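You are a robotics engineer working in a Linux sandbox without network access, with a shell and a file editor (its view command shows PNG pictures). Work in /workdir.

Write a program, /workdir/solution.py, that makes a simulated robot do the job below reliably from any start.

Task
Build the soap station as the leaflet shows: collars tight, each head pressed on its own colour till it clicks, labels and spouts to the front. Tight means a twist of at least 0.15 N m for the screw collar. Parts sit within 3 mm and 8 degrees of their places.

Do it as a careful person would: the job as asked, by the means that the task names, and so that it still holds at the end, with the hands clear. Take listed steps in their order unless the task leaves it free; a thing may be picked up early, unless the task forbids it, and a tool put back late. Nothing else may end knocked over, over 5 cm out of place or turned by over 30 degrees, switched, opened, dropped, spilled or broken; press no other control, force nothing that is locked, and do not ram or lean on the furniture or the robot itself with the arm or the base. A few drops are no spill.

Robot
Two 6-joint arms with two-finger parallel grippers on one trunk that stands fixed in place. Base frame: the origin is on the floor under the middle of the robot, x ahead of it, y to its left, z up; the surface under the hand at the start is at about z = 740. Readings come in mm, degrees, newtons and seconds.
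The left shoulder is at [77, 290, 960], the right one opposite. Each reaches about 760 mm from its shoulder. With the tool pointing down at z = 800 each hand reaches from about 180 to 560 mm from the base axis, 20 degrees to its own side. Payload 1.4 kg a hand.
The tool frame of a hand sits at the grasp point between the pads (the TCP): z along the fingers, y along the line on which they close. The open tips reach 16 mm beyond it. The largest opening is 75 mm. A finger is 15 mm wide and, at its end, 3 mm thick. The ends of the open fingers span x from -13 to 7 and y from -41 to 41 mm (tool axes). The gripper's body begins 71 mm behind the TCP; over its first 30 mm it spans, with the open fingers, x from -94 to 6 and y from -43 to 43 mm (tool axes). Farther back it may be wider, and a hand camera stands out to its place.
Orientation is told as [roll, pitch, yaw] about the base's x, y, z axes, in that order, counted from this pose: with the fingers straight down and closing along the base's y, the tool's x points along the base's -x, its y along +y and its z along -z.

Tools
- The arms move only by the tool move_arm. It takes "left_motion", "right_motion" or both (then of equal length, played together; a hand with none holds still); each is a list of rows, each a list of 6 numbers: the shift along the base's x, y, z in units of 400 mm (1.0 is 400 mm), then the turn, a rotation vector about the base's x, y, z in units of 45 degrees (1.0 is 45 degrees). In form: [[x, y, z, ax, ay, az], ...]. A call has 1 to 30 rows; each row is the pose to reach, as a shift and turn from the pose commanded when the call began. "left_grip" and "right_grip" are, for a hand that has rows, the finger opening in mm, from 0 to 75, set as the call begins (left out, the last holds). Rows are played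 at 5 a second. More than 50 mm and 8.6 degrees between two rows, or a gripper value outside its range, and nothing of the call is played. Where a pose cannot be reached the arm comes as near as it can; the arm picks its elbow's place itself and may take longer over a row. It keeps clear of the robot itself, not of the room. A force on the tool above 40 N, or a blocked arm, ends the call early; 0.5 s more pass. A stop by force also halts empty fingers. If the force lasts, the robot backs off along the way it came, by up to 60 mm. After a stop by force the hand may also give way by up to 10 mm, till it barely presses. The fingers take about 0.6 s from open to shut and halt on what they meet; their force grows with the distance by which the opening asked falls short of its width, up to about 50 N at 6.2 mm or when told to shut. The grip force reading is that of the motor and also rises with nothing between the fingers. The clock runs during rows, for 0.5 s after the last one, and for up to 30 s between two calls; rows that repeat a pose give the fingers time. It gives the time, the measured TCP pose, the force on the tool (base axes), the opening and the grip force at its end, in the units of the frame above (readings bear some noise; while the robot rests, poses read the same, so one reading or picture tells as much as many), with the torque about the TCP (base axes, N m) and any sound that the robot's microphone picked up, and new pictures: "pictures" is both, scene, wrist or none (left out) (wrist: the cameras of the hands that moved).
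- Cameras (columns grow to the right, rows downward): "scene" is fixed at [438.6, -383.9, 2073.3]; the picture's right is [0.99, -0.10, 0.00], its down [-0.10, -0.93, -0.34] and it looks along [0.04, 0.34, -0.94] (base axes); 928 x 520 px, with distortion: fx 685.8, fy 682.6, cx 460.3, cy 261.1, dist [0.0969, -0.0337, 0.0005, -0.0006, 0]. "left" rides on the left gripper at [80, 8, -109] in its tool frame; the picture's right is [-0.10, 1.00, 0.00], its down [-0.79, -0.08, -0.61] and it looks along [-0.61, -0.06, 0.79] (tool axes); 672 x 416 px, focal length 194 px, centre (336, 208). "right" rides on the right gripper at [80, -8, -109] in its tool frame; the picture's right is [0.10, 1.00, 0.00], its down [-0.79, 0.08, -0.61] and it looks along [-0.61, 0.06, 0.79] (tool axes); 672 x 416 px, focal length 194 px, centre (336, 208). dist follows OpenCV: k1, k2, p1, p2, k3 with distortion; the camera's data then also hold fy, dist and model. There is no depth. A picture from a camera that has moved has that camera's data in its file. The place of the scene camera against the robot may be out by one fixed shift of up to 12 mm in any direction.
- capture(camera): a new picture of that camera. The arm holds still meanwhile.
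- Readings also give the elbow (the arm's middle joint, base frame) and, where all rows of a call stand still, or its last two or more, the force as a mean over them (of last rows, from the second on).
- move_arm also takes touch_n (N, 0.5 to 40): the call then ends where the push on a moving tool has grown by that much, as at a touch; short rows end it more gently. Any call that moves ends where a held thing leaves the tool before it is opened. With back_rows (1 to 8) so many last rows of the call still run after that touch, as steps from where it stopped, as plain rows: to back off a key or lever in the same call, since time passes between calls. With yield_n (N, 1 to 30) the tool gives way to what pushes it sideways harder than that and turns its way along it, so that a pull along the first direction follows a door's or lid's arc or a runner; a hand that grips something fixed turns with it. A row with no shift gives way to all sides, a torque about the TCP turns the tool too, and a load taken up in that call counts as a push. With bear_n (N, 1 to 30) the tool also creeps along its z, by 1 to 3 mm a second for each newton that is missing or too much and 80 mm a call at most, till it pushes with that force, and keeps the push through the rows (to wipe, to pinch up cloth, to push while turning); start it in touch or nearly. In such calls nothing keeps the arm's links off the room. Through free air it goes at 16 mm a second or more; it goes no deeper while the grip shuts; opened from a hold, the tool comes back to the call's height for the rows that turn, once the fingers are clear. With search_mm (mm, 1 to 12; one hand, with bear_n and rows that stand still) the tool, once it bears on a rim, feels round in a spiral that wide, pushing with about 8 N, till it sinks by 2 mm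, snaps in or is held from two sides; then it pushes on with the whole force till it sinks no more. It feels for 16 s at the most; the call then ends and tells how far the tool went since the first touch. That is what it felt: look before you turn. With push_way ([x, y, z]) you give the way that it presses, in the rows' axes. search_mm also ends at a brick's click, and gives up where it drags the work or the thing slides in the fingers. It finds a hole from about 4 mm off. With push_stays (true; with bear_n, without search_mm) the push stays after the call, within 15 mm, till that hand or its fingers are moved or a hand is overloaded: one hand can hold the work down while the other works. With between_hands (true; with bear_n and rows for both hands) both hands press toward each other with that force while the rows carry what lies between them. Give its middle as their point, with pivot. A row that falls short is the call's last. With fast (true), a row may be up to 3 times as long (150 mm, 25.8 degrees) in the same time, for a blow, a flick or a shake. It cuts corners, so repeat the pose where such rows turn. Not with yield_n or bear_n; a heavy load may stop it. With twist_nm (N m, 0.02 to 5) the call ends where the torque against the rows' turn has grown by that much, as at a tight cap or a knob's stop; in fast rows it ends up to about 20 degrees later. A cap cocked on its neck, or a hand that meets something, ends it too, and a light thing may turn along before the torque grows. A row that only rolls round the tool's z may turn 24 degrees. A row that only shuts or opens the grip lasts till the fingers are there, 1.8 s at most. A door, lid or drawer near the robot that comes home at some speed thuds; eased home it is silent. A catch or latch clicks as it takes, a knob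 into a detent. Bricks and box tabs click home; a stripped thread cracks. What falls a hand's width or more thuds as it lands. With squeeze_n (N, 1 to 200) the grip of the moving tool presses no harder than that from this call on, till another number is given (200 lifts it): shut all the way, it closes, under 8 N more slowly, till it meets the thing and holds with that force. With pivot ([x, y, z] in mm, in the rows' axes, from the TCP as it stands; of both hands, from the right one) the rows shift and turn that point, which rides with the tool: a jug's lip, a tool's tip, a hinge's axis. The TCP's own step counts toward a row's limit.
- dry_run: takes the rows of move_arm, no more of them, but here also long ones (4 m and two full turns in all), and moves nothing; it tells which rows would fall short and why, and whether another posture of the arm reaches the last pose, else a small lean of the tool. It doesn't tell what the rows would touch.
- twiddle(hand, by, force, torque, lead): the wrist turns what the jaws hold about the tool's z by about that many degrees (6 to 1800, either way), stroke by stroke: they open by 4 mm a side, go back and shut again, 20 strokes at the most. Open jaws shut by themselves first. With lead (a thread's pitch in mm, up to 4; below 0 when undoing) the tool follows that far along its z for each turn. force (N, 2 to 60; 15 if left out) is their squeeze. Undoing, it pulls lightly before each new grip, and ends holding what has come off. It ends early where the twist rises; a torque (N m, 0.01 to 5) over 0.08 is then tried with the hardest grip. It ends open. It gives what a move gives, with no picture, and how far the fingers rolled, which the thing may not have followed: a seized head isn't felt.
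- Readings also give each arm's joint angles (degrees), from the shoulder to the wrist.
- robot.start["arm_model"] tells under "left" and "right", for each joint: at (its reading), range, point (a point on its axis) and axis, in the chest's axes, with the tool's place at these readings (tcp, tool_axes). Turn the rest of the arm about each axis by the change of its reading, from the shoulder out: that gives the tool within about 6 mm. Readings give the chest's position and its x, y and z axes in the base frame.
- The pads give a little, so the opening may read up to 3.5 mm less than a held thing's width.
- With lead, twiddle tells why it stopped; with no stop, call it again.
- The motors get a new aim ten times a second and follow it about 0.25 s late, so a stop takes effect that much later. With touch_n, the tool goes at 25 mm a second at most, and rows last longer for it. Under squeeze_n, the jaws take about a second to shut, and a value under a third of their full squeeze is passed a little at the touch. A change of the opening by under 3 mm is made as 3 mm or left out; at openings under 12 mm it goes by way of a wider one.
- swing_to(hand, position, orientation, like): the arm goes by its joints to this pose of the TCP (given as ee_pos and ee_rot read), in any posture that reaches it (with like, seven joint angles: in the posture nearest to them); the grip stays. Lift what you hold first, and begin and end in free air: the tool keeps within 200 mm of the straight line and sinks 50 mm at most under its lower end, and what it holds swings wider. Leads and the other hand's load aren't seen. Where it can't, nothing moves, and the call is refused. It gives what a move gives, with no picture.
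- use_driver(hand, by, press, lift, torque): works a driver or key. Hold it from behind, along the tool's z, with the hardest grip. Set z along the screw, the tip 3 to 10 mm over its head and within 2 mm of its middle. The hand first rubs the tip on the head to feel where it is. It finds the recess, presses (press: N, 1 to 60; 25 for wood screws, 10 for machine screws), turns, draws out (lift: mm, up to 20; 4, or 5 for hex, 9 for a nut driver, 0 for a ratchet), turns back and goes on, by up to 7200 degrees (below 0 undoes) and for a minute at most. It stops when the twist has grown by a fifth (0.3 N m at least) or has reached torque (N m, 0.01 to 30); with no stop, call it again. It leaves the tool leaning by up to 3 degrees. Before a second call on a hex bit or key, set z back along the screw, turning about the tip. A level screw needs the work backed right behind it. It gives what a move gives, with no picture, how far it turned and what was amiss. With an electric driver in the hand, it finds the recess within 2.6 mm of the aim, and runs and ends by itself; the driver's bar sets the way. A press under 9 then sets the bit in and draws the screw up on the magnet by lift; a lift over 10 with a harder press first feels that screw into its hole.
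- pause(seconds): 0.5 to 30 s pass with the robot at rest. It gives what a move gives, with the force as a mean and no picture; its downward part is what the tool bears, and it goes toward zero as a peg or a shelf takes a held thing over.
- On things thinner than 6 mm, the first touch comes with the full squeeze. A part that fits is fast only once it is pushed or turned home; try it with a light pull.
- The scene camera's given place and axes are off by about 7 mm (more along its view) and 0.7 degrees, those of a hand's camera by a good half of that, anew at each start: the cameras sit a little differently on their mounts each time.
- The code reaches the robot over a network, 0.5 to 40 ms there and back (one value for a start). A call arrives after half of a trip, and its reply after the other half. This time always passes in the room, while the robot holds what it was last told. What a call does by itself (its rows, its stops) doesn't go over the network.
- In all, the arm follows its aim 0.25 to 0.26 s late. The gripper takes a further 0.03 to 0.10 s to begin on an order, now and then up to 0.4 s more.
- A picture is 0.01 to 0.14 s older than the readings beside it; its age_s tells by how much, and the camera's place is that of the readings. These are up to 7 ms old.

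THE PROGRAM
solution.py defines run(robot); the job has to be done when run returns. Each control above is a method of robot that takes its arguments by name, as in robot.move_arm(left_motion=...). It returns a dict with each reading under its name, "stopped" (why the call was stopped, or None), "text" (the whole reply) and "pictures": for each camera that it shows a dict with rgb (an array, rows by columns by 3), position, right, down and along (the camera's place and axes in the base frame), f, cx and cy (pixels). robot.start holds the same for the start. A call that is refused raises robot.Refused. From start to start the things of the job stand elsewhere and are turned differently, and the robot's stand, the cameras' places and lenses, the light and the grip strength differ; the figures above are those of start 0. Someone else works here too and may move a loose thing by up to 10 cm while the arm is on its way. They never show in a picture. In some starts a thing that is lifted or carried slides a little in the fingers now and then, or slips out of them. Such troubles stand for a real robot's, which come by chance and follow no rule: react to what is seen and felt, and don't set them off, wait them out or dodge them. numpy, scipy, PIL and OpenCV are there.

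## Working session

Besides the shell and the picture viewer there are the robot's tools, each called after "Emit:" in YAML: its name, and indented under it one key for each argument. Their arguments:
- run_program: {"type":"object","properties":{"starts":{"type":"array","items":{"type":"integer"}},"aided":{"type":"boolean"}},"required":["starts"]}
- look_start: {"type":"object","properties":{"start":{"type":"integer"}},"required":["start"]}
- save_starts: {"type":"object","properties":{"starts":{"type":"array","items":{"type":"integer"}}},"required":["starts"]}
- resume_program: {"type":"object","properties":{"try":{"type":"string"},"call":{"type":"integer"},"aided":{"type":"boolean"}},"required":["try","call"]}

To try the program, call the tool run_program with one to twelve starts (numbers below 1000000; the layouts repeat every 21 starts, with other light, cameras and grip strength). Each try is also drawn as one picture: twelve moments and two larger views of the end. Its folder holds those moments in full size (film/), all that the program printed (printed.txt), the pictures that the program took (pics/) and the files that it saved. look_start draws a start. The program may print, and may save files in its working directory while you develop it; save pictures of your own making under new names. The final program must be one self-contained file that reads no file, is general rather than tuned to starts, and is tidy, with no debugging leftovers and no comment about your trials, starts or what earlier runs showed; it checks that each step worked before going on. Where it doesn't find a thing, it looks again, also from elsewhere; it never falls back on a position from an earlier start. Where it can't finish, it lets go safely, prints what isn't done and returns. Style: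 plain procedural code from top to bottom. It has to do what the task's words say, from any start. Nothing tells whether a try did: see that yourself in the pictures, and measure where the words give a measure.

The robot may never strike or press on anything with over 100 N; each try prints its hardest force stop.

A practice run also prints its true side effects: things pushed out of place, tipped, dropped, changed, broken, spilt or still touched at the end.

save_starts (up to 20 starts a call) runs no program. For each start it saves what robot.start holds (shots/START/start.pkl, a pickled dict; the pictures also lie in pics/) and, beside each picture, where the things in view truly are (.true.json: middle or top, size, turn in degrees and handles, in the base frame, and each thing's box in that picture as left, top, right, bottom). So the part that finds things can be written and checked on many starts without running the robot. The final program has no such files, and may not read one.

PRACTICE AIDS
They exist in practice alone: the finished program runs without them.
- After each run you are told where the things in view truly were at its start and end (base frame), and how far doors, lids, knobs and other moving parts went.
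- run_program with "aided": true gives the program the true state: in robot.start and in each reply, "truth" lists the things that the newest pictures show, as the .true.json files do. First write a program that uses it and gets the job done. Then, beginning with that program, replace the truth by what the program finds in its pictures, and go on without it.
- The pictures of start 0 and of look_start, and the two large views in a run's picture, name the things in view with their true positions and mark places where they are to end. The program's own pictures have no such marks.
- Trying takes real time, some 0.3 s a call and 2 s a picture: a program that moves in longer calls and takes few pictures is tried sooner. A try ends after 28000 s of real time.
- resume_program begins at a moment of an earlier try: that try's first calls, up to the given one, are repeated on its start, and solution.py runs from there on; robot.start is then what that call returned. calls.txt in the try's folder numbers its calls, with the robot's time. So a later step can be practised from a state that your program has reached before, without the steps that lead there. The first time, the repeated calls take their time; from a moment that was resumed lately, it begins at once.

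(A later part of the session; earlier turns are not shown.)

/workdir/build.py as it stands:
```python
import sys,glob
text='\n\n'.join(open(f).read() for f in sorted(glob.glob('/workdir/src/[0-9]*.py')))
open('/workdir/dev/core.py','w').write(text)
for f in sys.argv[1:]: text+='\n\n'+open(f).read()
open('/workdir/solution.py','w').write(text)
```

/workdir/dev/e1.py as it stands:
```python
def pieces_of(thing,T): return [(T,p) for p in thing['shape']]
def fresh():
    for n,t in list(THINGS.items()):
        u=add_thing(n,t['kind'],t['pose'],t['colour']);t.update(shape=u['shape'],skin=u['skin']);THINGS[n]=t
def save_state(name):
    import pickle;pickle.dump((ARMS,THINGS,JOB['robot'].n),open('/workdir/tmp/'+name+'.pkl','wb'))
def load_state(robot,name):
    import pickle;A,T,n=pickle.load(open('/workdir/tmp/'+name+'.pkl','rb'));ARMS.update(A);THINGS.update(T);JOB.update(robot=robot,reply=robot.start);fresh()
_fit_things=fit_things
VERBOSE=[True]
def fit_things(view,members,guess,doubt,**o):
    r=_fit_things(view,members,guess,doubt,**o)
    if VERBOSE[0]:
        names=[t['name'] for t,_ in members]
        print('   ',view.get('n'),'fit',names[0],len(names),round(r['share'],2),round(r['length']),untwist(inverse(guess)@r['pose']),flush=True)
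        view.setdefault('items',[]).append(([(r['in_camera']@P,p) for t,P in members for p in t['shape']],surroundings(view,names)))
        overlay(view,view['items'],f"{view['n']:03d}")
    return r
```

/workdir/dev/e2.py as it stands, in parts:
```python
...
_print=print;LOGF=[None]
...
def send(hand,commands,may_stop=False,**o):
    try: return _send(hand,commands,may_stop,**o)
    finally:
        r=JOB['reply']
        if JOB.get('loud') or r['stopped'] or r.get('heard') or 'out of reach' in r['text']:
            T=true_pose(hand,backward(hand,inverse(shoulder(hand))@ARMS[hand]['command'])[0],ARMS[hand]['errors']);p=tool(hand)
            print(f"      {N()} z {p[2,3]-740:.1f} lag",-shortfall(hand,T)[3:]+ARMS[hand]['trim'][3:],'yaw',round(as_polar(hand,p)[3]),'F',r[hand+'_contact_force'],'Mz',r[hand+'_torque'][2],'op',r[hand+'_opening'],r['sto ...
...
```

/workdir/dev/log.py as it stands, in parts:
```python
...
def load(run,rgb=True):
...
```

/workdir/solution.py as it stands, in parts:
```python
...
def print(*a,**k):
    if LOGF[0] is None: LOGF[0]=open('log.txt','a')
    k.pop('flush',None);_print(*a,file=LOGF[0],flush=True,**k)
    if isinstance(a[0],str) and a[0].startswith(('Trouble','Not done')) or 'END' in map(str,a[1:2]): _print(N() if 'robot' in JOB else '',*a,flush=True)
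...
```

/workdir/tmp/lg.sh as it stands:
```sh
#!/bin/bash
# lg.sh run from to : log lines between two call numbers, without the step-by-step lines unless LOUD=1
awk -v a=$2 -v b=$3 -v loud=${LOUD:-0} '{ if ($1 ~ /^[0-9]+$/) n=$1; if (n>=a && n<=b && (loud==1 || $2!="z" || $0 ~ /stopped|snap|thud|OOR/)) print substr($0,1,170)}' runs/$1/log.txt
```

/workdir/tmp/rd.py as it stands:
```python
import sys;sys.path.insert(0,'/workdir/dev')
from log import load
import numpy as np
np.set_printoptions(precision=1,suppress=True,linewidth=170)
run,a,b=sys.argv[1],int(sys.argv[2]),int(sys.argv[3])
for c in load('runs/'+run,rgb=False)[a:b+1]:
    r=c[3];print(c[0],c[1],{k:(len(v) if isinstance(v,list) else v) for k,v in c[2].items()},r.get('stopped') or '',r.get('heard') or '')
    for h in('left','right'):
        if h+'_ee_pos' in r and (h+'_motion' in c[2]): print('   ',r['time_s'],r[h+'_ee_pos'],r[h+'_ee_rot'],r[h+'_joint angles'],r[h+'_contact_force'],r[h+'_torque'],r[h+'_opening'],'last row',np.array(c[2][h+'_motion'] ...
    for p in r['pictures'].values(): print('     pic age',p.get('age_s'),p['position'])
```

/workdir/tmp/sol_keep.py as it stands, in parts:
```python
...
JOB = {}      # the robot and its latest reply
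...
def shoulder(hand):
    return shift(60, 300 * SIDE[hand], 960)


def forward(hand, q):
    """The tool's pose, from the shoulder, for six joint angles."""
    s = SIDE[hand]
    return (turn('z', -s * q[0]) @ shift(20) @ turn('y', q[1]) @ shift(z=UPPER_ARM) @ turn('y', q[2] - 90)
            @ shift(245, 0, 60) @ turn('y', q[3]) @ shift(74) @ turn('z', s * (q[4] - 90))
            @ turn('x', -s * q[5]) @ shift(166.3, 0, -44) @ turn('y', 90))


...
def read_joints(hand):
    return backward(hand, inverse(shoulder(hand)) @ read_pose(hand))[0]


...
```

```bash
cd /workdir && tmp/lg.sh 033_start143 440 470; cat runs/035_start143/log.txt | head -40
```

```text
    447 TRUE gel bottle on holder [75. -1.] foot 13.0 yaw -1 tilt 0
    447 fit teal bottle 1 0.44 54 [-0.1 -0.5 -0.6  1.1 -0.1  0.1]
447 let_go 
449 state 674 s cpu 50
449 check 
    451 TRUE gel bottle on holder [76. -1.] foot 12.0 yaw 0 tilt 0
    451 fit holder 4 0.49 237 [ 0.8 -0.3 -0.4  1.3  1.5  0.5]
    451 fit teal bottle 1 0.57 96 [-0.1 -0.   0.1  0.  -0.3  0. ]
451 check_label 
451 state 675 s cpu 50
451 take left bar w42 [-25.6 580.5 765.2 117.5 -30.    0. ] in thing [  0. -30.   0.]
    455 SWING [5.6, 0.0]
    456 TRUE locking bar on holder [113. 135.] foot 12.0 yaw 4 tilt 0
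456 take_stock 
    456 fit bar 1 0.4 248 [ -0.2   0.3   2.6  10.6 -10.7   4. ]
    463 TRUE locking bar on holder [113. 135.] foot 12.0 yaw 4 tilt 0
    463 fit bar 1 0.33 220 [ 0.  -0.2  0.3  1.4 -0.3  0. ]
    467 TRUE locking bar on holder [111. 133.] foot 49.0 yaw 4 tilt 1
    467 fit bar 1 0.67 164 [ 0.2  1.4 -0.4  1.7 -0.5 -1. ]
467 line_up [-27.3 444.  857.6 117.4 -29.1  -0.4]
    470 SWING [1.6, 0.1]
```

```bash
cd /workdir && ls runs/034_start143 runs/035_start143; cat runs/035_start143/printed.txt | cut -c1-220 | head -40; tail -30 runs/035_start143/solution.py; python - <<'E'
import pickle
s=pickle.load(open('shots/0/start.pkl','rb'))
print([ (j['at'],j['range']) for j in s['arm_model']['left']['joints']] if 'joints' in s['arm_model']['left'] else s['arm_model']['left'])
E
```

```text
runs/034_start143:
calls.txt
film
film.png
pics
printed.txt
solution.py

runs/035_start143:
a_left.png
a_scene.png
b_left.png
b_scene.png
c_left.png
c_scene.png
calls.txt
d_left.png
d_scene.png
film
film.png
pics
printed.txt
solution.py
a 681.1 [602.5, 143.3, 860.4] [-13.2, 7.9, 71.6] [8.9, 70.6, 0.0, 24.2, 73.3, 80.3, 82.4] [-7.7, 0.6, -3.6] [-0.14, -1.13, -0.04] None None
b 682.4 [630.4, 138.3, 869.2] [-20.6, 6.6, 70.7] [8.9, 70.4, 0.0, 24.3, 66.0, 80.3, 82.5] [-26.2, 3.4, -0.3] [-0.09, -0.37, -0.04] stopped in row 1 (left hand): the arm was blocked; the commanded pose is now the measured
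c 684.2 [599.7, 141.4, 817.0] [-11.9, 10.7, 71.9] [8.4, 71.4, 0.0, 33.0, 65.4, 77.7, 82.5] [-20.9, 3.3, -6.2] [0.0, 0.0, 0.03] stopped in row 1 (left hand): the force on the tool passed its limit at 40 N (the readings ar
d 685.0 [603.1, 141.0, 820.9] [-12.9, 10.5, 71.7] [8.4, 71.2, 0.0, 32.7, 65.0, 77.7, 82.5] [9.5, -0.9, -1.3] [-0.01, 0.05, -0.01] None None
import sys;sys.path.insert(0,'/workdir/dev')
from log import load
import numpy as np,cv2
np.set_printoptions(precision=1,suppress=True,linewidth=170)
def show(tag,r):
    print(tag,r['time_s'],r['left_ee_pos'],r['left_ee_rot'],r['left_joint angles'],r['left_contact_force'],r['left_torque'],r['stopped'],r.get('heard'))
    for c,p in r['pictures'].items(): cv2.imwrite(f'{tag}_{c}.png',p['rgb'][:,:,::-1])
def run(robot):
    C=load('/workdir/runs/033_start143',False)
    show('a',robot.move_arm(pictures='both',**C[452][2]))
    for i in 'bcd': show(i,robot.move_arm(left_motion=[[0]*6],pictures='both'))
{'at': [29.32, 12.79, 0.0, 93.01, 74.16, 89.68, 29.06], 'range': [[-148.0, 173.0], [-88.0, 118.0], [0.0, 0.0], [2.0, 175.0], [-88.0, 88.0], [2.0, 178.0], [-118.0, 118.0]], 'point': [[60.0, 300.0, -40.9], [77.4, 290.2, 0.0], [77.4, 290.2, 0.0], [128.4, 261.6, 257.4], [348.2, 138.1, 248.5], [382.7, 118.8, 174.5], [348.2, 137.9, 139.2]], 'axis': [[0.0, 0.0, -1.0], [0.4897, 0.8719, 0.0], [0.0, 0.0, 0.0], [0.4897, 0.8719, 0.0], [0.4897, 0.8719, 0.0], [0.8719, -0.4897, 0.0008], [0.002, 0.0052, 1.0]], 'slides': [False, False, False, False, False, False, False], 'tcp': [303.9, 137.4, 8.3], 'tool_axes': [[-1.0, 0.0045, 0.002], [0.0045, 1.0, -0.0052], [-0.002, -0.0052, -1.0]]}
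```

```bash
cd /workdir && cat > tmp/jt3.py <<'E'
import pickle,numpy as np
np.set_printoptions(precision=1,suppress=True,linewidth=200)
rows=pickle.load(open('tmp/jt.pkl','rb'))
rows=[x for x in rows if not x['st']]
Q=np.array([x['qs'][-1] for x in rows]);O=np.array([x['q']-x['qs'][-1] for x in rows]);M=np.array([np.linalg.norm(x['M']) for x in rows]);L=np.array([len(x['qs'])>5 for x in rows])
for j,edges in((3,[50,60,70,74,77,80,83,86,90]),(2,[10,20,25,30,35,40,45,50,60,70]),(1,[40,50,55,60,65,70,80,100])):
    print('joint',j)
    for a,b in zip(edges,edges[1:]):
        k=(Q[:,j]>=a)&(Q[:,j]<b)&L
        if k.any(): print(a,b,k.sum(),'mean off',O[k].mean(0)[1:4],'min',O[k].min(0)[1:4],'max',O[k].max(0)[1:4],'Mmax',M[k].max().round(2))
k=np.flatnonzero(L&(Q[:,3]>76))
for i in k[np.argsort(-Q[k,3])][:40]: x=rows[i];print(x['run'],x['n'],x['h'][0],Q[i],O[i][1:4],M[i].round(2))
E
python tmp/jt3.py
```

```text
joint 3
50 60 806 mean off [ 0.  -0.2  0.2] min [-1.4 -3.7 -2.4] max [1.9 3.  2.8] Mmax 0.47
60 70 1452 mean off [ 0.  -0.1  0.1] min [-1.9 -4.9 -2.6] max [2.4 2.8 2.6] Mmax 0.33
70 74 385 mean off [ 0. -0. -0.] min [-1.4 -3.6 -1.9] max [2.1 2.4 2.1] Mmax 0.2
74 77 116 mean off [ 0.1 -0.2  0. ] min [-1.2 -4.8 -1.7] max [2.9 2.2 3.2] Mmax 0.1
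77 80 337 mean off [-0.   0.  -0.2] min [-4.5 -1.7 -4.7] max [1.  9.  1.1] Mmax 0.31
80 83 288 mean off [ 0.  -0.  -0.2] min [-2.3 -3.8 -6.6] max [2.  4.5 1.9] Mmax 1.01
83 86 18 mean off [-0.  -0.  -0.1] min [-0.5 -1.7 -0.8] max [0.8 1.  1. ] Mmax 0.09
86 90 2 mean off [ 0.1  0.2 -0.7] min [-0.   0.2 -0.8] max [ 0.2  0.2 -0.7] Mmax 0.06
joint 2
10 20 6 mean off [-3.7 10.5 -6.7] min [ -7.5   0.6 -16.2] max [ 0.4 20.9  0.5] Mmax 0.06
20 25 4 mean off [-0.4  0.9 -0.5] min [-1.2 -0.4 -1.1] max [0.1 2.2 0. ] Mmax 0.1
25 30 15 mean off [ 0.1 -0.5 -0.5] min [-1.2 -3.7 -6.6] max [1.6 1.6 1.9] Mmax 1.01
30 35 33 mean off [-0.  -0.1 -0. ] min [-1.2 -2.8 -1.7] max [1.4 2.1 1.5] Mmax 0.47
35 40 56 mean off [-0.2  0.3 -0.3] min [-1.5 -3.8 -3.9] max [2.  2.8 1.9] Mmax 0.31
40 45 97 mean off [-0.1  0.1 -0.1] min [-1.9 -2.7 -1.9] max [1.3 2.8 2. ] Mmax 0.31
45 50 258 mean off [-0.1  0.1 -0.1] min [-1.4 -4.9 -2.2] max [2.4 2.8 2.6] Mmax 0.25
50 60 619 mean off [-0. -0. -0.] min [-1.4 -4.8 -2.4] max [2.9 3.  3.2] Mmax 0.27
60 70 1096 mean off [ 0.  -0.2  0.1] min [-1.3 -3.2 -2.1] max [1.8 2.5 2.7] Mmax 0.33
joint 1
40 50 1293 mean off [-0.  -0.2  0.2] min [-1.9 -4.9 -2.4] max [2.9 3.  3.2] Mmax 0.33
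50 55 317 mean off [-0.1  0.2 -0.1] min [-1.4 -3.8 -3.9] max [2.  2.6 1.9] Mmax 0.31
55 60 164 mean off [-0.1  0.2 -0. ] min [-1.3 -2.7 -1.7] max [1.4 2.7 2.2] Mmax 0.21
60 65 108 mean off [-0.1 -0.1  0.2] min [-3.7 -3.6 -3.9] max [2.1 7.2 2.2] Mmax 0.13
65 70 91 mean off [-0.1  0.1 -0.1] min [-4.5 -2.  -6.6] max [0.8 9.  1.5] Mmax 1.01
70 80 73 mean off [-0.3  0.7 -0.4] min [ -7.5  -2.8 -16.2] max [ 1.3 20.9  2. ] Mmax 0.47
80 100 11 mean off [ 0.2 -0.5  0.3] min [-0.4 -3.7 -0.5] max [1.6 0.6 1.9] Mmax 0.45
032_start117 82 l [ 34.   71.5  13.8 103.5 102.  -55. ] [ -4.3  20.6 -16.2] 0.05
033_start138 91 l [ 32.3  70.4  15.3 100.9  98.4 -57.5] [ -7.5  20.9 -13.5] 0.04
033_start135 855 l [  61.9   64.5   17.8   91.1  117.1 -107.2] [-3.7  7.2 -3.9] 0.02
030_start84 687 l [ 35.5  58.3  25.4  88.1  75.6 112.4] [-0.   0.2 -0.8] 0.06
031_start112 97 l [ 43.7  43.   72.   86.3 156.2 110.2] [ 0.2  0.2 -0.7] 0.05
030_start91 99 l [ 43.2  43.   73.   85.1 157.1 109.8] [ 0.2  0.1 -0.3] 0.03
033_start135 277 l [-19.7  50.5  48.9  84.7  85.3  69.5] [ 0.4 -0.4  0.2] 0.05
032_start117 50 l [ 32.8  62.5  39.2  84.6  98.5 -56.6] [-0.5  1.  -0.8] 0.05
033_start138 71 l [ 32.8  62.5  39.3  84.5  98.3 -56.8] [ 0.1 -0.3  0.1] 0.09
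032_start106 188 l [  7.3  25.6  74.9  84.2 100.8  89.6] [-0.4  0.3 -0.4] 0.07
032_start106 240 l [  7.3  25.6  74.9  84.2 100.8  89.6] [-0.4  0.4 -0.3] 0.08
032_start117 148 l [ 34.1  62.6  27.2  84.1  81.2 -55.5] [ 0.1 -1.1  0.7] 0.05
032_start106 351 l [-29.4   8.2  92.4  84.1  91.   -2.1] [ 0.1 -0.3  0. ] 0.05
032_start106 886 l [-29.4   8.2  92.4  84.1  91.   -2.1] [-0.3  0.6 -0.6] 0.07
032_start106 538 l [-29.4   8.2  92.4  84.1  91.   -2.1] [-0.1  0.1 -0.3] 0.05
032_start106 621 l [-29.4   8.2  92.4  84.1  91.   -2.1] [-0.1  0.4 -0.3] 0.06
032_start106 212 l [-29.4   8.2  92.4  84.1  91.   -2.1] [-0.2  0.2  0.1] 0.06
032_start106 190 l [-29.4   8.2  92.4  84.1  91.   -2.1] [-0.   0.3 -0.5] 0.04
032_start106 264 l [-29.4   8.2  92.4  84.1  91.   -2.1] [-0.2  0.2 -0.1] 0.09
032_start106 242 l [-29.4   8.2  92.4  84.1  91.   -2.1] [-0.   0.2 -0.4] 0.09
032_start106 56 l [ 18.6  34.8  65.7  84.1  91.  -42.3] [ 0.2 -0.5  0.3] 0.04
033_start135 858 l [-14.4  18.4  82.4  83.5  91.2 -19.7] [ 0.3  0.1 -0.4] 0.06
030_start102 824 l [13.5 45.  50.7 83.5 73.1 98.2] [ 0.8 -1.7  1. ] 0.08
030_start102 665 l [-22.5  12.4  89.8  83.   91.3  -9.2] [ 0.  -0.1 -0. ] 0.1
032_start117 115 r [ 39.1  50.3  45.2  82.9  97.8 -96. ] [-0.5  0.9 -0.7] 0.09
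032_start106 236 l [-22.3  25.1  76.   82.9  81.2 -90. ] [-0.   0.2 -0.2] 0.08
032_start106 184 l [-22.3  25.1  76.   82.9  81.2 -90. ] [ 0.1  0.1 -0.3] 0.05
032_start106 230 l [25.5 34.7 66.7 82.9 90.8 32.8] [-0.9  1.3 -0.7] 0.08
032_start106 178 l [25.5 34.7 66.7 82.9 90.8 32.8] [-0.5  0.6 -0.5] 0.05
030_start102 174 l [-29.2   8.2  91.6  82.8  91.2  -2.5] [ 0.4 -0.2 -0.4] 0.02
030_start102 919 l [-29.2   8.2  91.6  82.8  91.2  -2.5] [ 0.3 -0.2 -0.1] 0.06
030_start102 471 l [-29.2   8.2  91.6  82.8  91.2  -2.5] [ 0.5 -0.6  0.1] 0.06
030_start102 617 l [-29.2   8.2  91.6  82.8  91.2  -2.5] [-0.2  0.1 -0.2] 0.08
030_start102 585 l [-29.2   8.2  91.6  82.8  91.2  -2.5] [ 0.2 -0.1 -0.3] 0.01
030_start102 826 l [-29.2   8.2  91.6  82.8  91.2  -2.5] [ 0.2 -0.1  0.1] 0.03
030_start102 583 l [  7.7  25.8  74.7  82.7 100.6  89.4] [-0.2  0.3 -0.2] 0.06
033_start135 238 l [ 6.9 25.5 74.7 82.7 99.7 92.6] [ 0.1 -0.2  0.1] 0.04
033_start135 123 l [ 6.9 25.5 74.7 82.7 99.7 92.6] [ 0.2 -0.5  0.1] 0.04
033_start146 424 r [19.8 46.  51.7 82.6 91.8 67.4] [ 0.3 -0.8  0.4] 0.1
033_start143 579 r [ 6.6 27.6 71.3 82.6 99.9 92. ] [-0.2  0.2 -0.4] 0.06
```

```bash
cd /workdir && python - <<'E'
import cv2,numpy as np
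r='runs/035_start143/'
L=[cv2.imread(r+f'{t}_left.png') for t in 'abcd'];S=[cv2.imread(r+f'{t}_scene.png') for t in 'abcd']
print(S[0].shape)
top=np.hstack([cv2.resize(x,None,fx=.7,fy=.7) for x in L])
bot=np.hstack([cv2.resize(x,(top.shape[1]//4,int(x.shape[0]*top.shape[1]/4/x.shape[1]))) for x in S])
cv2.imwrite('tmp/v.png',np.vstack([top,bot]))
cv2.imwrite('tmp/v2.png',S[0])
E
```

```text
(520, 928, 3)
```

View /workdir/tmp/v.png

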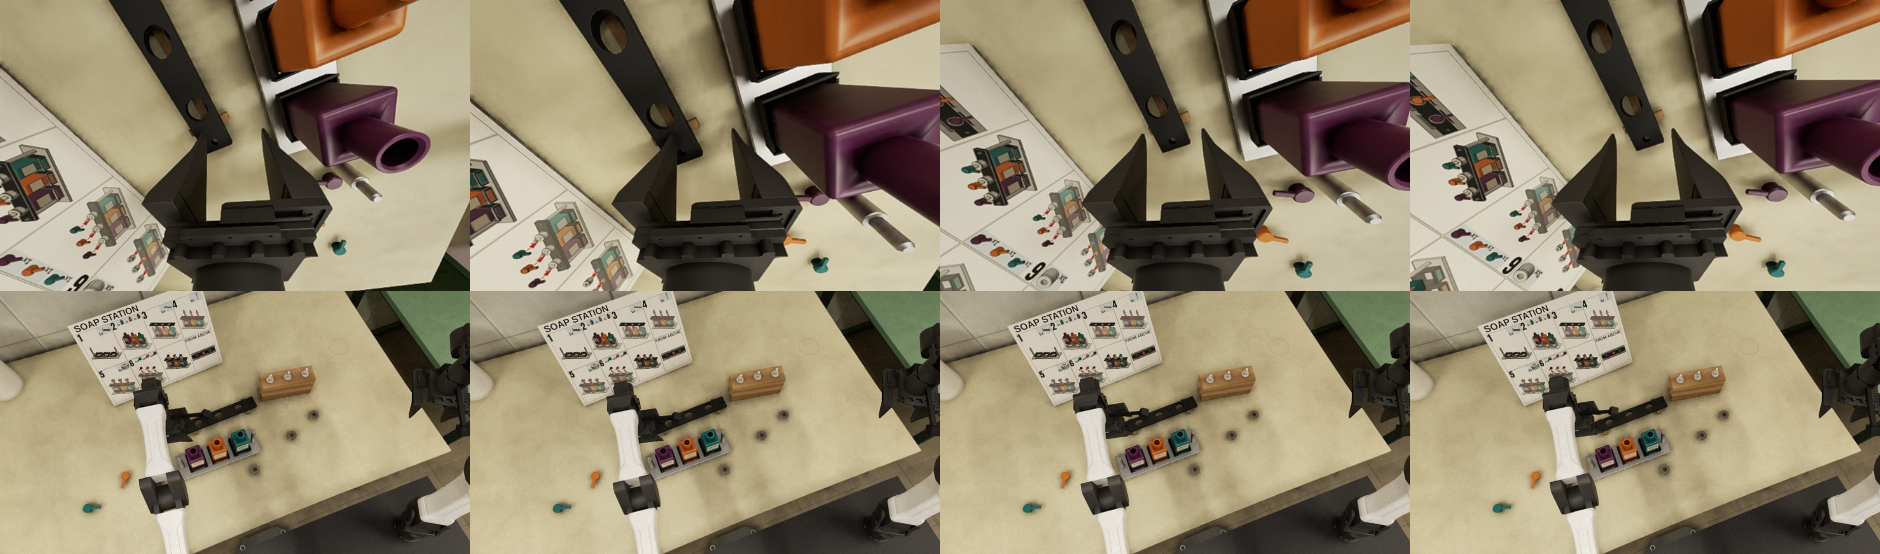

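View /workdir/tmp/v2.png

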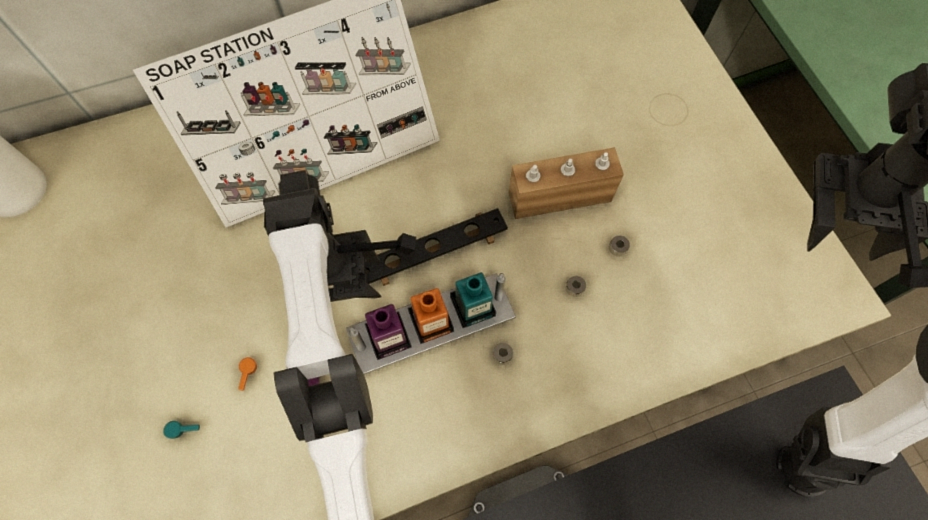

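```bash
cd /workdir && cat > tmp/jt4.py <<'E'
import pickle,numpy as np,glob
np.set_printoptions(precision=1,suppress=True,linewidth=200)
rows=pickle.load(open('tmp/jt.pkl','rb'))
E={}
for run in sorted(glob.glob('runs/03[0123]_*')):
    f=sorted(glob.glob(run+'/state_*.pkl'))
    if f: A=pickle.load(open(f[0],'rb'))[0];E[run[5:]]={h:A[h]['errors'] for h in A},int(f[0][-8:-4])
out=[]
for x in rows:
    if x['run'] in E and not x['st']:
        e=E[x['run']][0][x['h']];q=x['qs'];t=q+e[:6]
        out.append((t[:,3].max(),t[:,2].min(),x,e))
print('by true wrist pitch')
for p,el,x,e in sorted([o for o in out if o[2]['qs'][-1][2]<55],key=lambda o:-(o[2]['qs'][-1][3]+o[3][3]))[:22]: print(x['run'],x['n'],x['h'][0],len(x['qs']),x['qs'][-1][1:4],'err',e[1:4],'off',(x['q']-x['qs'][-1])[1:4],np.round(np.linalg.norm(x['M']),2))
for r,h in(('033_start143','left'),('032_start111','left'),('033_start137','right')): print(r,E[r][0][h])
E
python tmp/jt4.py; python tmp/rd.py 032_start111 329 336 | cut -c1-250;  python tmp/rd.py 033_start137 553 556 | cut -c1-250; python tmp/rd.py 033_start137 688 691 | cut -c1-250
```

```text
by true wrist pitch
032_start117 82 l 9 [ 71.5  13.8 103.5] err [ 0.4  0.1 -0.3] off [ -4.3  20.6 -16.2] 0.05
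033_start138 91 l 9 [ 70.4  15.3 100.9] err [ 0.2  0.5 -0.4] off [ -7.5  20.9 -13.5] 0.04
032_start117 55 l 5 [ 75.4  13.8 100.3] err [ 0.4  0.1 -0.3] off [-11.3  22.9 -12.8] 0.09
032_start117 69 l 5 [ 75.3  13.8 100.2] err [ 0.4  0.1 -0.3] off [-11.9  23.  -12.7] 0.06
032_start117 70 l 5 [75.7 13.8 99.9] err [ 0.4  0.1 -0.3] off [-11.8  22.  -11.8] 0.06
032_start117 67 l 5 [71.5 20.1 97.4] err [ 0.4  0.1 -0.3] off [ -7.9  16.6 -10. ] 0.06
032_start117 56 l 5 [73.1 19.4 97. ] err [ 0.4  0.1 -0.3] off [-8.7 16.6 -9.3] 0.06
032_start117 53 l 5 [70.8 21.9 96.5] err [ 0.4  0.1 -0.3] off [-6.7 15.  -9.1] 0.08
032_start117 68 l 5 [70.5 22.7 95.7] err [ 0.4  0.1 -0.3] off [-7.3 14.8 -8.6] 0.08
032_start117 71 l 5 [72.2 21.8 95.3] err [ 0.4  0.1 -0.3] off [-7.8 14.3 -7.8] 0.05
032_start117 54 l 5 [70.1 24.1 95.1] err [ 0.4  0.1 -0.3] off [-6.1 12.8 -7.7] 0.07
032_start117 57 l 5 [71.3 23.8 94.4] err [ 0.4  0.1 -0.3] off [-6.9 12.9 -7.3] 0.05
032_start117 52 l 5 [69.5 25.8 93.9] err [ 0.4  0.1 -0.3] off [-4.7  9.2 -5.9] 0.04
032_start117 72 l 5 [71.2 24.3 93.7] err [ 0.4  0.1 -0.3] off [-6.1 11.4 -6.2] 0.04
032_start117 58 l 5 [70.9 25.3 93.3] err [ 0.4  0.1 -0.3] off [-5.9 11.  -6.1] 0.02
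032_start117 66 l 4 [68.6 27.1 93.1] err [ 0.4  0.1 -0.3] off [-5.   9.8 -5.9] 0.06
032_start117 63 l 5 [66.6 30.7 90.9] err [ 0.4  0.1 -0.3] off [-1.2  4.9 -3.2] 0.03
032_start117 64 l 3 [66.4 30.9 90.7] err [ 0.4  0.1 -0.3] off [-2.3  4.6 -2.8] 0.04
032_start117 73 l 5 [68.4 30.6 90. ] err [ 0.4  0.1 -0.3] off [-2.8  5.4 -3.1] 0.03
032_start117 59 l 5 [68.3 31.2 89.7] err [ 0.4  0.1 -0.3] off [-2.1  3.8 -2.2] 0.13
032_start117 61 l 5 [68.3 31.3 89.6] err [ 0.4  0.1 -0.3] off [-1.8  3.2 -1.8] 0.04
032_start117 74 l 5 [68.2 31.9 88.9] err [ 0.4  0.1 -0.3] off [-1.7  3.2 -1.8] 0.05
033_start143 [-0.5 -0.1  2.1  4.5 -1.5 -1.   0.  -1.1  0.2 10.3  1.7 -5.4  0.  -0.   0.   0.1 -0.4 -3.8]
032_start111 [-0.2  0.1  1.4  2.9 -0.7  1.   0.2 -1.1  0.1  2.2  2.7 -6.8  0.1 -0.1 -0.   0.1  0.2 -5.5]
033_start137 [-0.2 -0.1  1.5  5.5  1.4  1.4 -0.1 -0.3 -0.1  6.7 -1.9 -3.5 -0.2 -0.4  0.   2.  -0.2 -2.8]
329 move_arm {'left_motion': 6}  
    558.8 [433.5, 97.6, 924.8] [2.4, -2.2, -78.2] [32.7, 39.7, 0.0, 63.4, 73.7, 90.1, -45.4] [4.2, -3.0, -0.3] [-0.02, -0.03, 0.02] 41.5 last row [ 0.1  0.4 43.9  0.2  0.2 -0.1]
330 capture {'camera': 'left'}  
     pic age 0.123 [ 419.1  179.8 1030.6]
331 move_arm {'left_motion': 4}  
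    560.4 [502.9, 51.0, 894.3] [6.5, -5.9, -79.6] [33.0, 62.6, 0.0, 28.7, 80.0, 90.2, -46.2] [-8.6, 4.8, -4.6] [-0.47, -0.74, 0.02] 41.5 last row [ 47.1 -32.3 -31.9   0.7   0.6  -1.5]
332 capture {'camera': 'left'}  
     pic age 0.105 [482.  138.3 993.9]
333 move_arm {'left_motion': 5}  
    562.2 [457.4, 45.2, 907.8] [4.3, -4.5, -80.1] [36.4, 51.2, 0.0, 46.8, 75.7, 90.0, -43.6] [6.4, -4.5, 0.9] [0.04, -0.03, -0.01] 41.5 last row [-21.8 -20.9  15.2  -2.9  -3.2  -0. ]
334 move_arm {'left_motion': 6}  
    564.0 [417.3, 35.5, 907.7] [3.9, -4.6, -79.9] [40.2, 43.0, 0.0, 61.4, 69.5, 90.0, -39.6] [7.6, -5.7, -0.7] [-0.01, 0.04, -0.07] 41.5 last row [-39.2  -9.9   0.6  -0.3   0.1  -0. ]
335 capture {'camera': 'left'}  
     pic age 0.102 [ 401.9  121.6 1009.6]
336 move_arm {'left_motion': 6}  
    565.9 [456.9, 45.7, 907.8] [4.4, -4.7, -79.3] [36.3, 50.6, 0.0, 48.0, 74.9, 90.0, -42.8] [-6.4, 5.0, -2.4] [0.01, -0.04, 0.03] 41.5 last row [38.1 11.4 -2.4  0.4  0.1  0.2]
553 capture {'camera': 'right'}  
     pic age 0.038 [ 424.5  -60.2 1026.4]
554 move_arm {'right_motion': 9, 'right_grip': 45.0}  
    833.5 [438.5, 56.0, 937.8] [-10.0, -21.9, 126.5] [41.3, 51.4, 0.0, 40.0, 76.0, 69.4, -81.0] [-4.4, -3.2, -3.2] [0.16, -0.26, -0.07] 44.0 last row [ -4.1  -6.9 -21.1  -2.2  -3.2  39.7]
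555 pause {'seconds': 0.5}  
556 capture {'camera': 'right'}  
     pic age 0.034 [ 497.9  -43.6 1009.2]
688 move_arm {'right_motion': 4, 'right_grip': 43.8}  
    1058.7 [428.0, -26.3, 881.9] [5.0, -3.8, -0.1] [32.9, 48.5, 0.0, 57.8, 67.8, 87.9, 32.9] [0.7, 0.3, -0.5] [0.02, 0.02, -0.02] 43.8 last row [0. 0. 0. 0. 0. 0.]
689 move_arm {'right_motion': 7}  
    1060.6 [435.4, -22.7, 931.5] [6.2, -5.6, -0.2] [32.7, 49.2, 0.0, 45.2, 77.5, 87.8, 32.8] [-1.2, -0.9, -1.1] [0.12, -0.22, 0.02] 43.8 last row [-0.4  0.1 49.1  0.2  0.6 -0.9]
690 pause {'seconds': 0.5}  
691 capture {'camera': 'right'}  
     pic age 0.033 [ 344.8  -42.4 1030.6]
```

```bash
cd /workdir && cat >> tmp/jt4.py <<'E'
print()
sel=[o for o in out if o[2]['run']!='032_start117' and o[2]['n']>E[o[2]['run']][1]]
for p,el,x,e in sorted(sel,key=lambda o:-(o[2]['qs'][-1][3]+o[3][3]))[:45]: print(x['run'],x['n'],x['h'][0],len(x['qs']),x['qs'][-1][1:4],'true pitch',round(x['qs'][-1][3]+e[3],1),'off',(x['q']-x['qs'][-1])[1:4],np.round(np.linalg.norm(x['M']),2))
print('elbow')
for p,el,x,e in sorted(sel,key=lambda o:(o[2]['qs'][-1][2]))[:25]: print(x['run'],x['n'],x['h'][0],len(x['qs']),x['qs'][-1][1:4],'true pitch',round(x['qs'][-1][3]+e[3],1),'off',(x['q']-x['qs'][-1])[1:4],np.round(np.linalg.norm(x['M']),2))
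E
python tmp/jt4.py | tail -n +27
```

```text
033_start138 91 l 9 [ 70.4  15.3 100.9] true pitch 100.5 off [ -7.5  20.9 -13.5] 0.04
033_start135 855 l 9 [64.5 17.8 91.1] true pitch 88.4 off [-3.7  7.2 -3.9] 0.02
031_start112 97 l 10 [43.  72.  86.3] true pitch 87.5 off [ 0.2  0.2 -0.7] 0.05
033_start138 75 l 4 [63.5 35.6 87.7] true pitch 87.3 off [-1.   2.3 -1.6] 0.07
030_start84 687 l 8 [58.3 25.4 88.1] true pitch 87.3 off [-0.   0.2 -0.8] 0.06
033_start138 76 l 5 [63.3 36.5 86.9] true pitch 86.5 off [-0.7  1.2 -0.7] 0.02
033_start138 77 l 5 [63.5 36.8 86.4] true pitch 86.0 off [-0.2  0.4 -0.2] 0.06
030_start91 99 l 9 [43.  73.  85.1] true pitch 85.8 off [ 0.2  0.1 -0.3] 0.03
033_start138 74 l 4 [63.2 37.4 86.1] true pitch 85.7 off [-0.7  1.7 -1.4] 0.07
032_start111 331 l 5 [59.2 35.2 82.8] true pitch 85.6 off [ 3.3 -6.5 -2.8] 0.88
030_start84 674 l 4 [58.7 27.4 86.3] true pitch 85.5 off [ 1.2 -2.7  1.1] 0.06
033_start137 554 r 10 [52.5 37.6 79.8] true pitch 85.3 off [-1.1  2.5 -3.9] 0.31
033_start137 689 r 8 [49.2 45.2 79.8] true pitch 85.3 off [ 0.  -0.  -2.2] 0.25
033_start138 78 l 5 [63.4 37.7 85.6] true pitch 85.3 off [-0.1  0.4  0. ] 0.04
032_start111 425 l 5 [58.4 36.6 82.2] true pitch 85.1 off [ 2.3 -3.8 -1.2] 0.44
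033_start143 452 l 27 [70.  26.1 80.2] true pitch 84.7 off [ 0.5 -1.7 -6.6] 1.01
033_start138 79 l 5 [63.4 38.4 84.9] true pitch 84.5 off [ 0.1 -0.5  0.4] 0.04
033_start138 71 l 9 [62.5 39.3 84.5] true pitch 84.2 off [ 0.1 -0.3  0.1] 0.09
032_start111 353 l 4 [57.9 37.7 81. ] true pitch 83.8 off [ 2.1 -5.3 -0. ] 0.88
032_start111 448 l 4 [57.4 38.5 80.7] true pitch 83.6 off [ 2.2 -5.1  0.6] 0.75
033_start138 80 l 5 [63.2 39.6 83.9] true pitch 83.5 off [ 0.5 -0.9  0.8] 0.02
033_start138 148 r 9 [49.9 46.  82.4] true pitch 83.0 off [ 0.1 -0.6  0.2] 0.09
033_start143 632 l 22 [53.  43.2 78.3] true pitch 82.7 off [-0.3  0.9 -0.8] 0.08
033_start146 108 l 23 [32.7 88.5 82.2] true pitch 82.7 off [ 0.2  0.2 -0. ] 0.11
033_start138 81 l 5 [63.1 40.6 82.9] true pitch 82.6 off [ 0.3 -0.6  0.6] 0.04
033_start146 130 l 10 [70.  13.8 81.9] true pitch 82.5 off [-2.3  4.5 -2.4] 0.04
030_start84 316 r 14 [53.4 37.4 81. ] true pitch 82.3 off [-0.6  0.8 -0.4] 0.06
032_start118 161 l 9 [53.  37.1 81. ] true pitch 82.3 off [-0.3  0.2 -0.3] 0.02
031_start119 495 l 17 [42.  57.1 79.7] true pitch 82.1 off [ 0.1 -0.6  0.3] 0.08
031_start112 82 l 4 [44.7 75.9 81. ] true pitch 82.1 off [ 0.4 -0.2  0.1] 0.11
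032_start111 470 l 4 [56.1 40.8 79.2] true pitch 82.1 off [ 2.2 -3.8  2.1] 0.09
033_start135 277 l 31 [50.5 48.9 84.7] true pitch 82.0 off [ 0.4 -0.4  0.2] 0.05
033_start146 424 r 31 [46.  51.7 82.6] true pitch 82.0 off [ 0.3 -0.8  0.4] 0.1
031_start107 741 l 8 [45.5 48.3 79.6] true pitch 81.9 off [-0.5  0.6 -0.4] 0.07
033_start141 642 r 17 [42.9 56.4 81. ] true pitch 81.9 off [-0.2  0.8 -0.6] 0.01
031_start112 517 l 20 [46.9 49.1 80.6] true pitch 81.8 off [-1.1  2.5 -1.5] 0.06
033_start141 813 r 12 [52.7 38.9 80.8] true pitch 81.7 off [-0.6  1.2 -0.7] 0.04
033_start138 82 l 5 [63.1 41.5 82. ] true pitch 81.7 off [ 0.6 -1.2  0.9] 0.04
031_start112 83 l 5 [44.9 76.2 80.5] true pitch 81.6 off [ 0.4 -0.8  0.9] 0.07
031_start107 72 l 9 [65.6 13.8 79.3] true pitch 81.5 off [-4.5  9.  -4.7] 0.06
033_start138 188 l 10 [60.7 31.1 81.9] true pitch 81.5 off [ 0.9 -2.6  1.5] 0.04
033_start143 579 r 17 [27.6 71.3 82.6] true pitch 81.4 off [-0.2  0.2 -0.4] 0.06
033_start143 316 r 17 [27.6 71.3 82.6] true pitch 81.4 off [ 0.1 -0.2  0.1] 0.07
033_start143 230 r 18 [27.6 71.3 82.6] true pitch 81.4 off [ 0.  -0.2 -0.1] 0.08
033_start138 151 r 29 [ 8.4 90.7 80.8] true pitch 81.4 off [ 0.5 -0.3 -0. ] 0.02
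elbow
031_start107 72 l 9 [65.6 13.8 79.3] true pitch 81.5 off [-4.5  9.  -4.7] 0.06
033_start146 130 l 10 [70.  13.8 81.9] true pitch 82.5 off [-2.3  4.5 -2.4] 0.04
033_start138 91 l 9 [ 70.4  15.3 100.9] true pitch 100.5 off [ -7.5  20.9 -13.5] 0.04
030_start84 613 r 7 [82.5 16.1 38.9] true pitch 40.2 off [0.4 0.6 0.5] 0.06
033_start135 855 l 9 [64.5 17.8 91.1] true pitch 88.4 off [-3.7  7.2 -3.9] 0.02
030_start91 163 r 9 [65.9 20.3 76.3] true pitch 78.6 off [ 0.   1.1 -0.4] 0.01
033_start138 203 r 7 [81.6 21.  66.5] true pitch 67.2 off [-0.4  0.6 -0.4] 0.1
033_start141 446 l 8 [61.8 23.  74.9] true pitch 75.5 off [-1.2  2.2 -1.1] 0.09
030_start84 608 r 5 [82.  24.1 32. ] true pitch 33.3 off [ 1.  -2.4  1.1] 0.03
030_start84 606 r 6 [81.3 24.3 32.6] true pitch 33.9 off [ 0.1 -0.4  0. ] 0.09
030_start84 607 r 5 [81.4 24.7 32.1] true pitch 33.4 off [ 0.3 -0.   0.3] 0.05
030_start84 687 l 8 [58.3 25.4 88.1] true pitch 87.3 off [-0.   0.2 -0.8] 0.06
030_start84 610 r 5 [81.8 25.8 30.3] true pitch 31.7 off [ 1.5 -3.4  2. ] 0.03
030_start84 612 r 7 [81.8 25.8 30.3] true pitch 31.7 off [ 1.  -2.4  1.1] 0.19
033_start143 452 l 27 [70.  26.1 80.2] true pitch 84.7 off [ 0.5 -1.7 -6.6] 1.01
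033_start145 337 l 12 [76.5 26.3 -8.7] true pitch -9.0 off [-0.2  0.9 -0.7] 0.05
030_start84 609 r 5 [81.3 26.3 30.6] true pitch 31.9 off [ 1.2 -1.9  1.5] 0.08
033_start141 435 l 26 [60.1 26.4 73.4] true pitch 74.1 off [-0.9  1.6 -1.2] 0.08
030_start84 674 l 4 [58.7 27.4 86.3] true pitch 85.5 off [ 1.2 -2.7  1.1] 0.06
033_start145 325 l 5 [ 87.4  27.9 -20.6] true pitch -20.9 off [-0.1 -0.   0. ] 0.1
030_start94 389 l 6 [79.8 28.2 43.3] true pitch 44.7 off [ 0.6 -2.   1.2] 0.05
030_start94 390 l 5 [80.  28.5 42.8] true pitch 44.2 off [ 1.3 -3.1  1.6] 0.21
033_start138 195 r 8 [81.6 28.7 58.7] true pitch 59.3 off [ 0.1 -0.4 -0.2] 0.07
033_start145 324 l 5 [ 86.6  28.7 -20.6] true pitch -20.9 off [-0.7  1.1 -0.3] 0.05
033_start138 198 r 5 [82.5 28.8 57.6] true pitch 58.3 off [-0.1 -0.2 -0.2] 0.08
```

```bash
cd /workdir && cat > dev/x.py <<'E'
def EXPERIMENT(robot):
    h='left'
    def at(q,rest=2):
        send(h,[shoulder(h)@forward(h,np.array(q,float))]*rest,may_stop=True)
        r=JOB['reply'];_print(q,read_joints(h)[1:4],r[h+'_contact_force'],r[h+'_torque'],(r['stopped'] or '')[:40],'OOR' if 'out of reach' in r['text'] else '')
        return np.linalg.norm(r[h+'_torque'])>.7 or r['stopped']
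    def go(q):
        q0=read_joints(h);n=int(np.abs(np.subtract(q,q0)).max()/4)+2
        send(h,[shoulder(h)@forward(h,q0+(np.array(q)-q0)*(1-math.cos(math.pi*(i+1)/n))/2) for i in range(n)],may_stop=True)
    go([35,25,75,57,73,-53])
    for base in ([-20,25,75,0,90,0],[-20,40,50,0,90,0],[-20,55,28,0,90,0],[-20,55,28,0,80,83]):
        go(base[:3]+[72]+base[4:])
        for p in range(74,89,2):
            if at(base[:3]+[p]+base[4:],3): break
        go(base[:3]+[70]+base[4:])
E
echo '{"try":"runs/033_start143","call":451}' > tmp/resume.json && python build.py dev/aid.py dev/e1.py dev/e2.py dev/x.py
```

```text
(no output)
```

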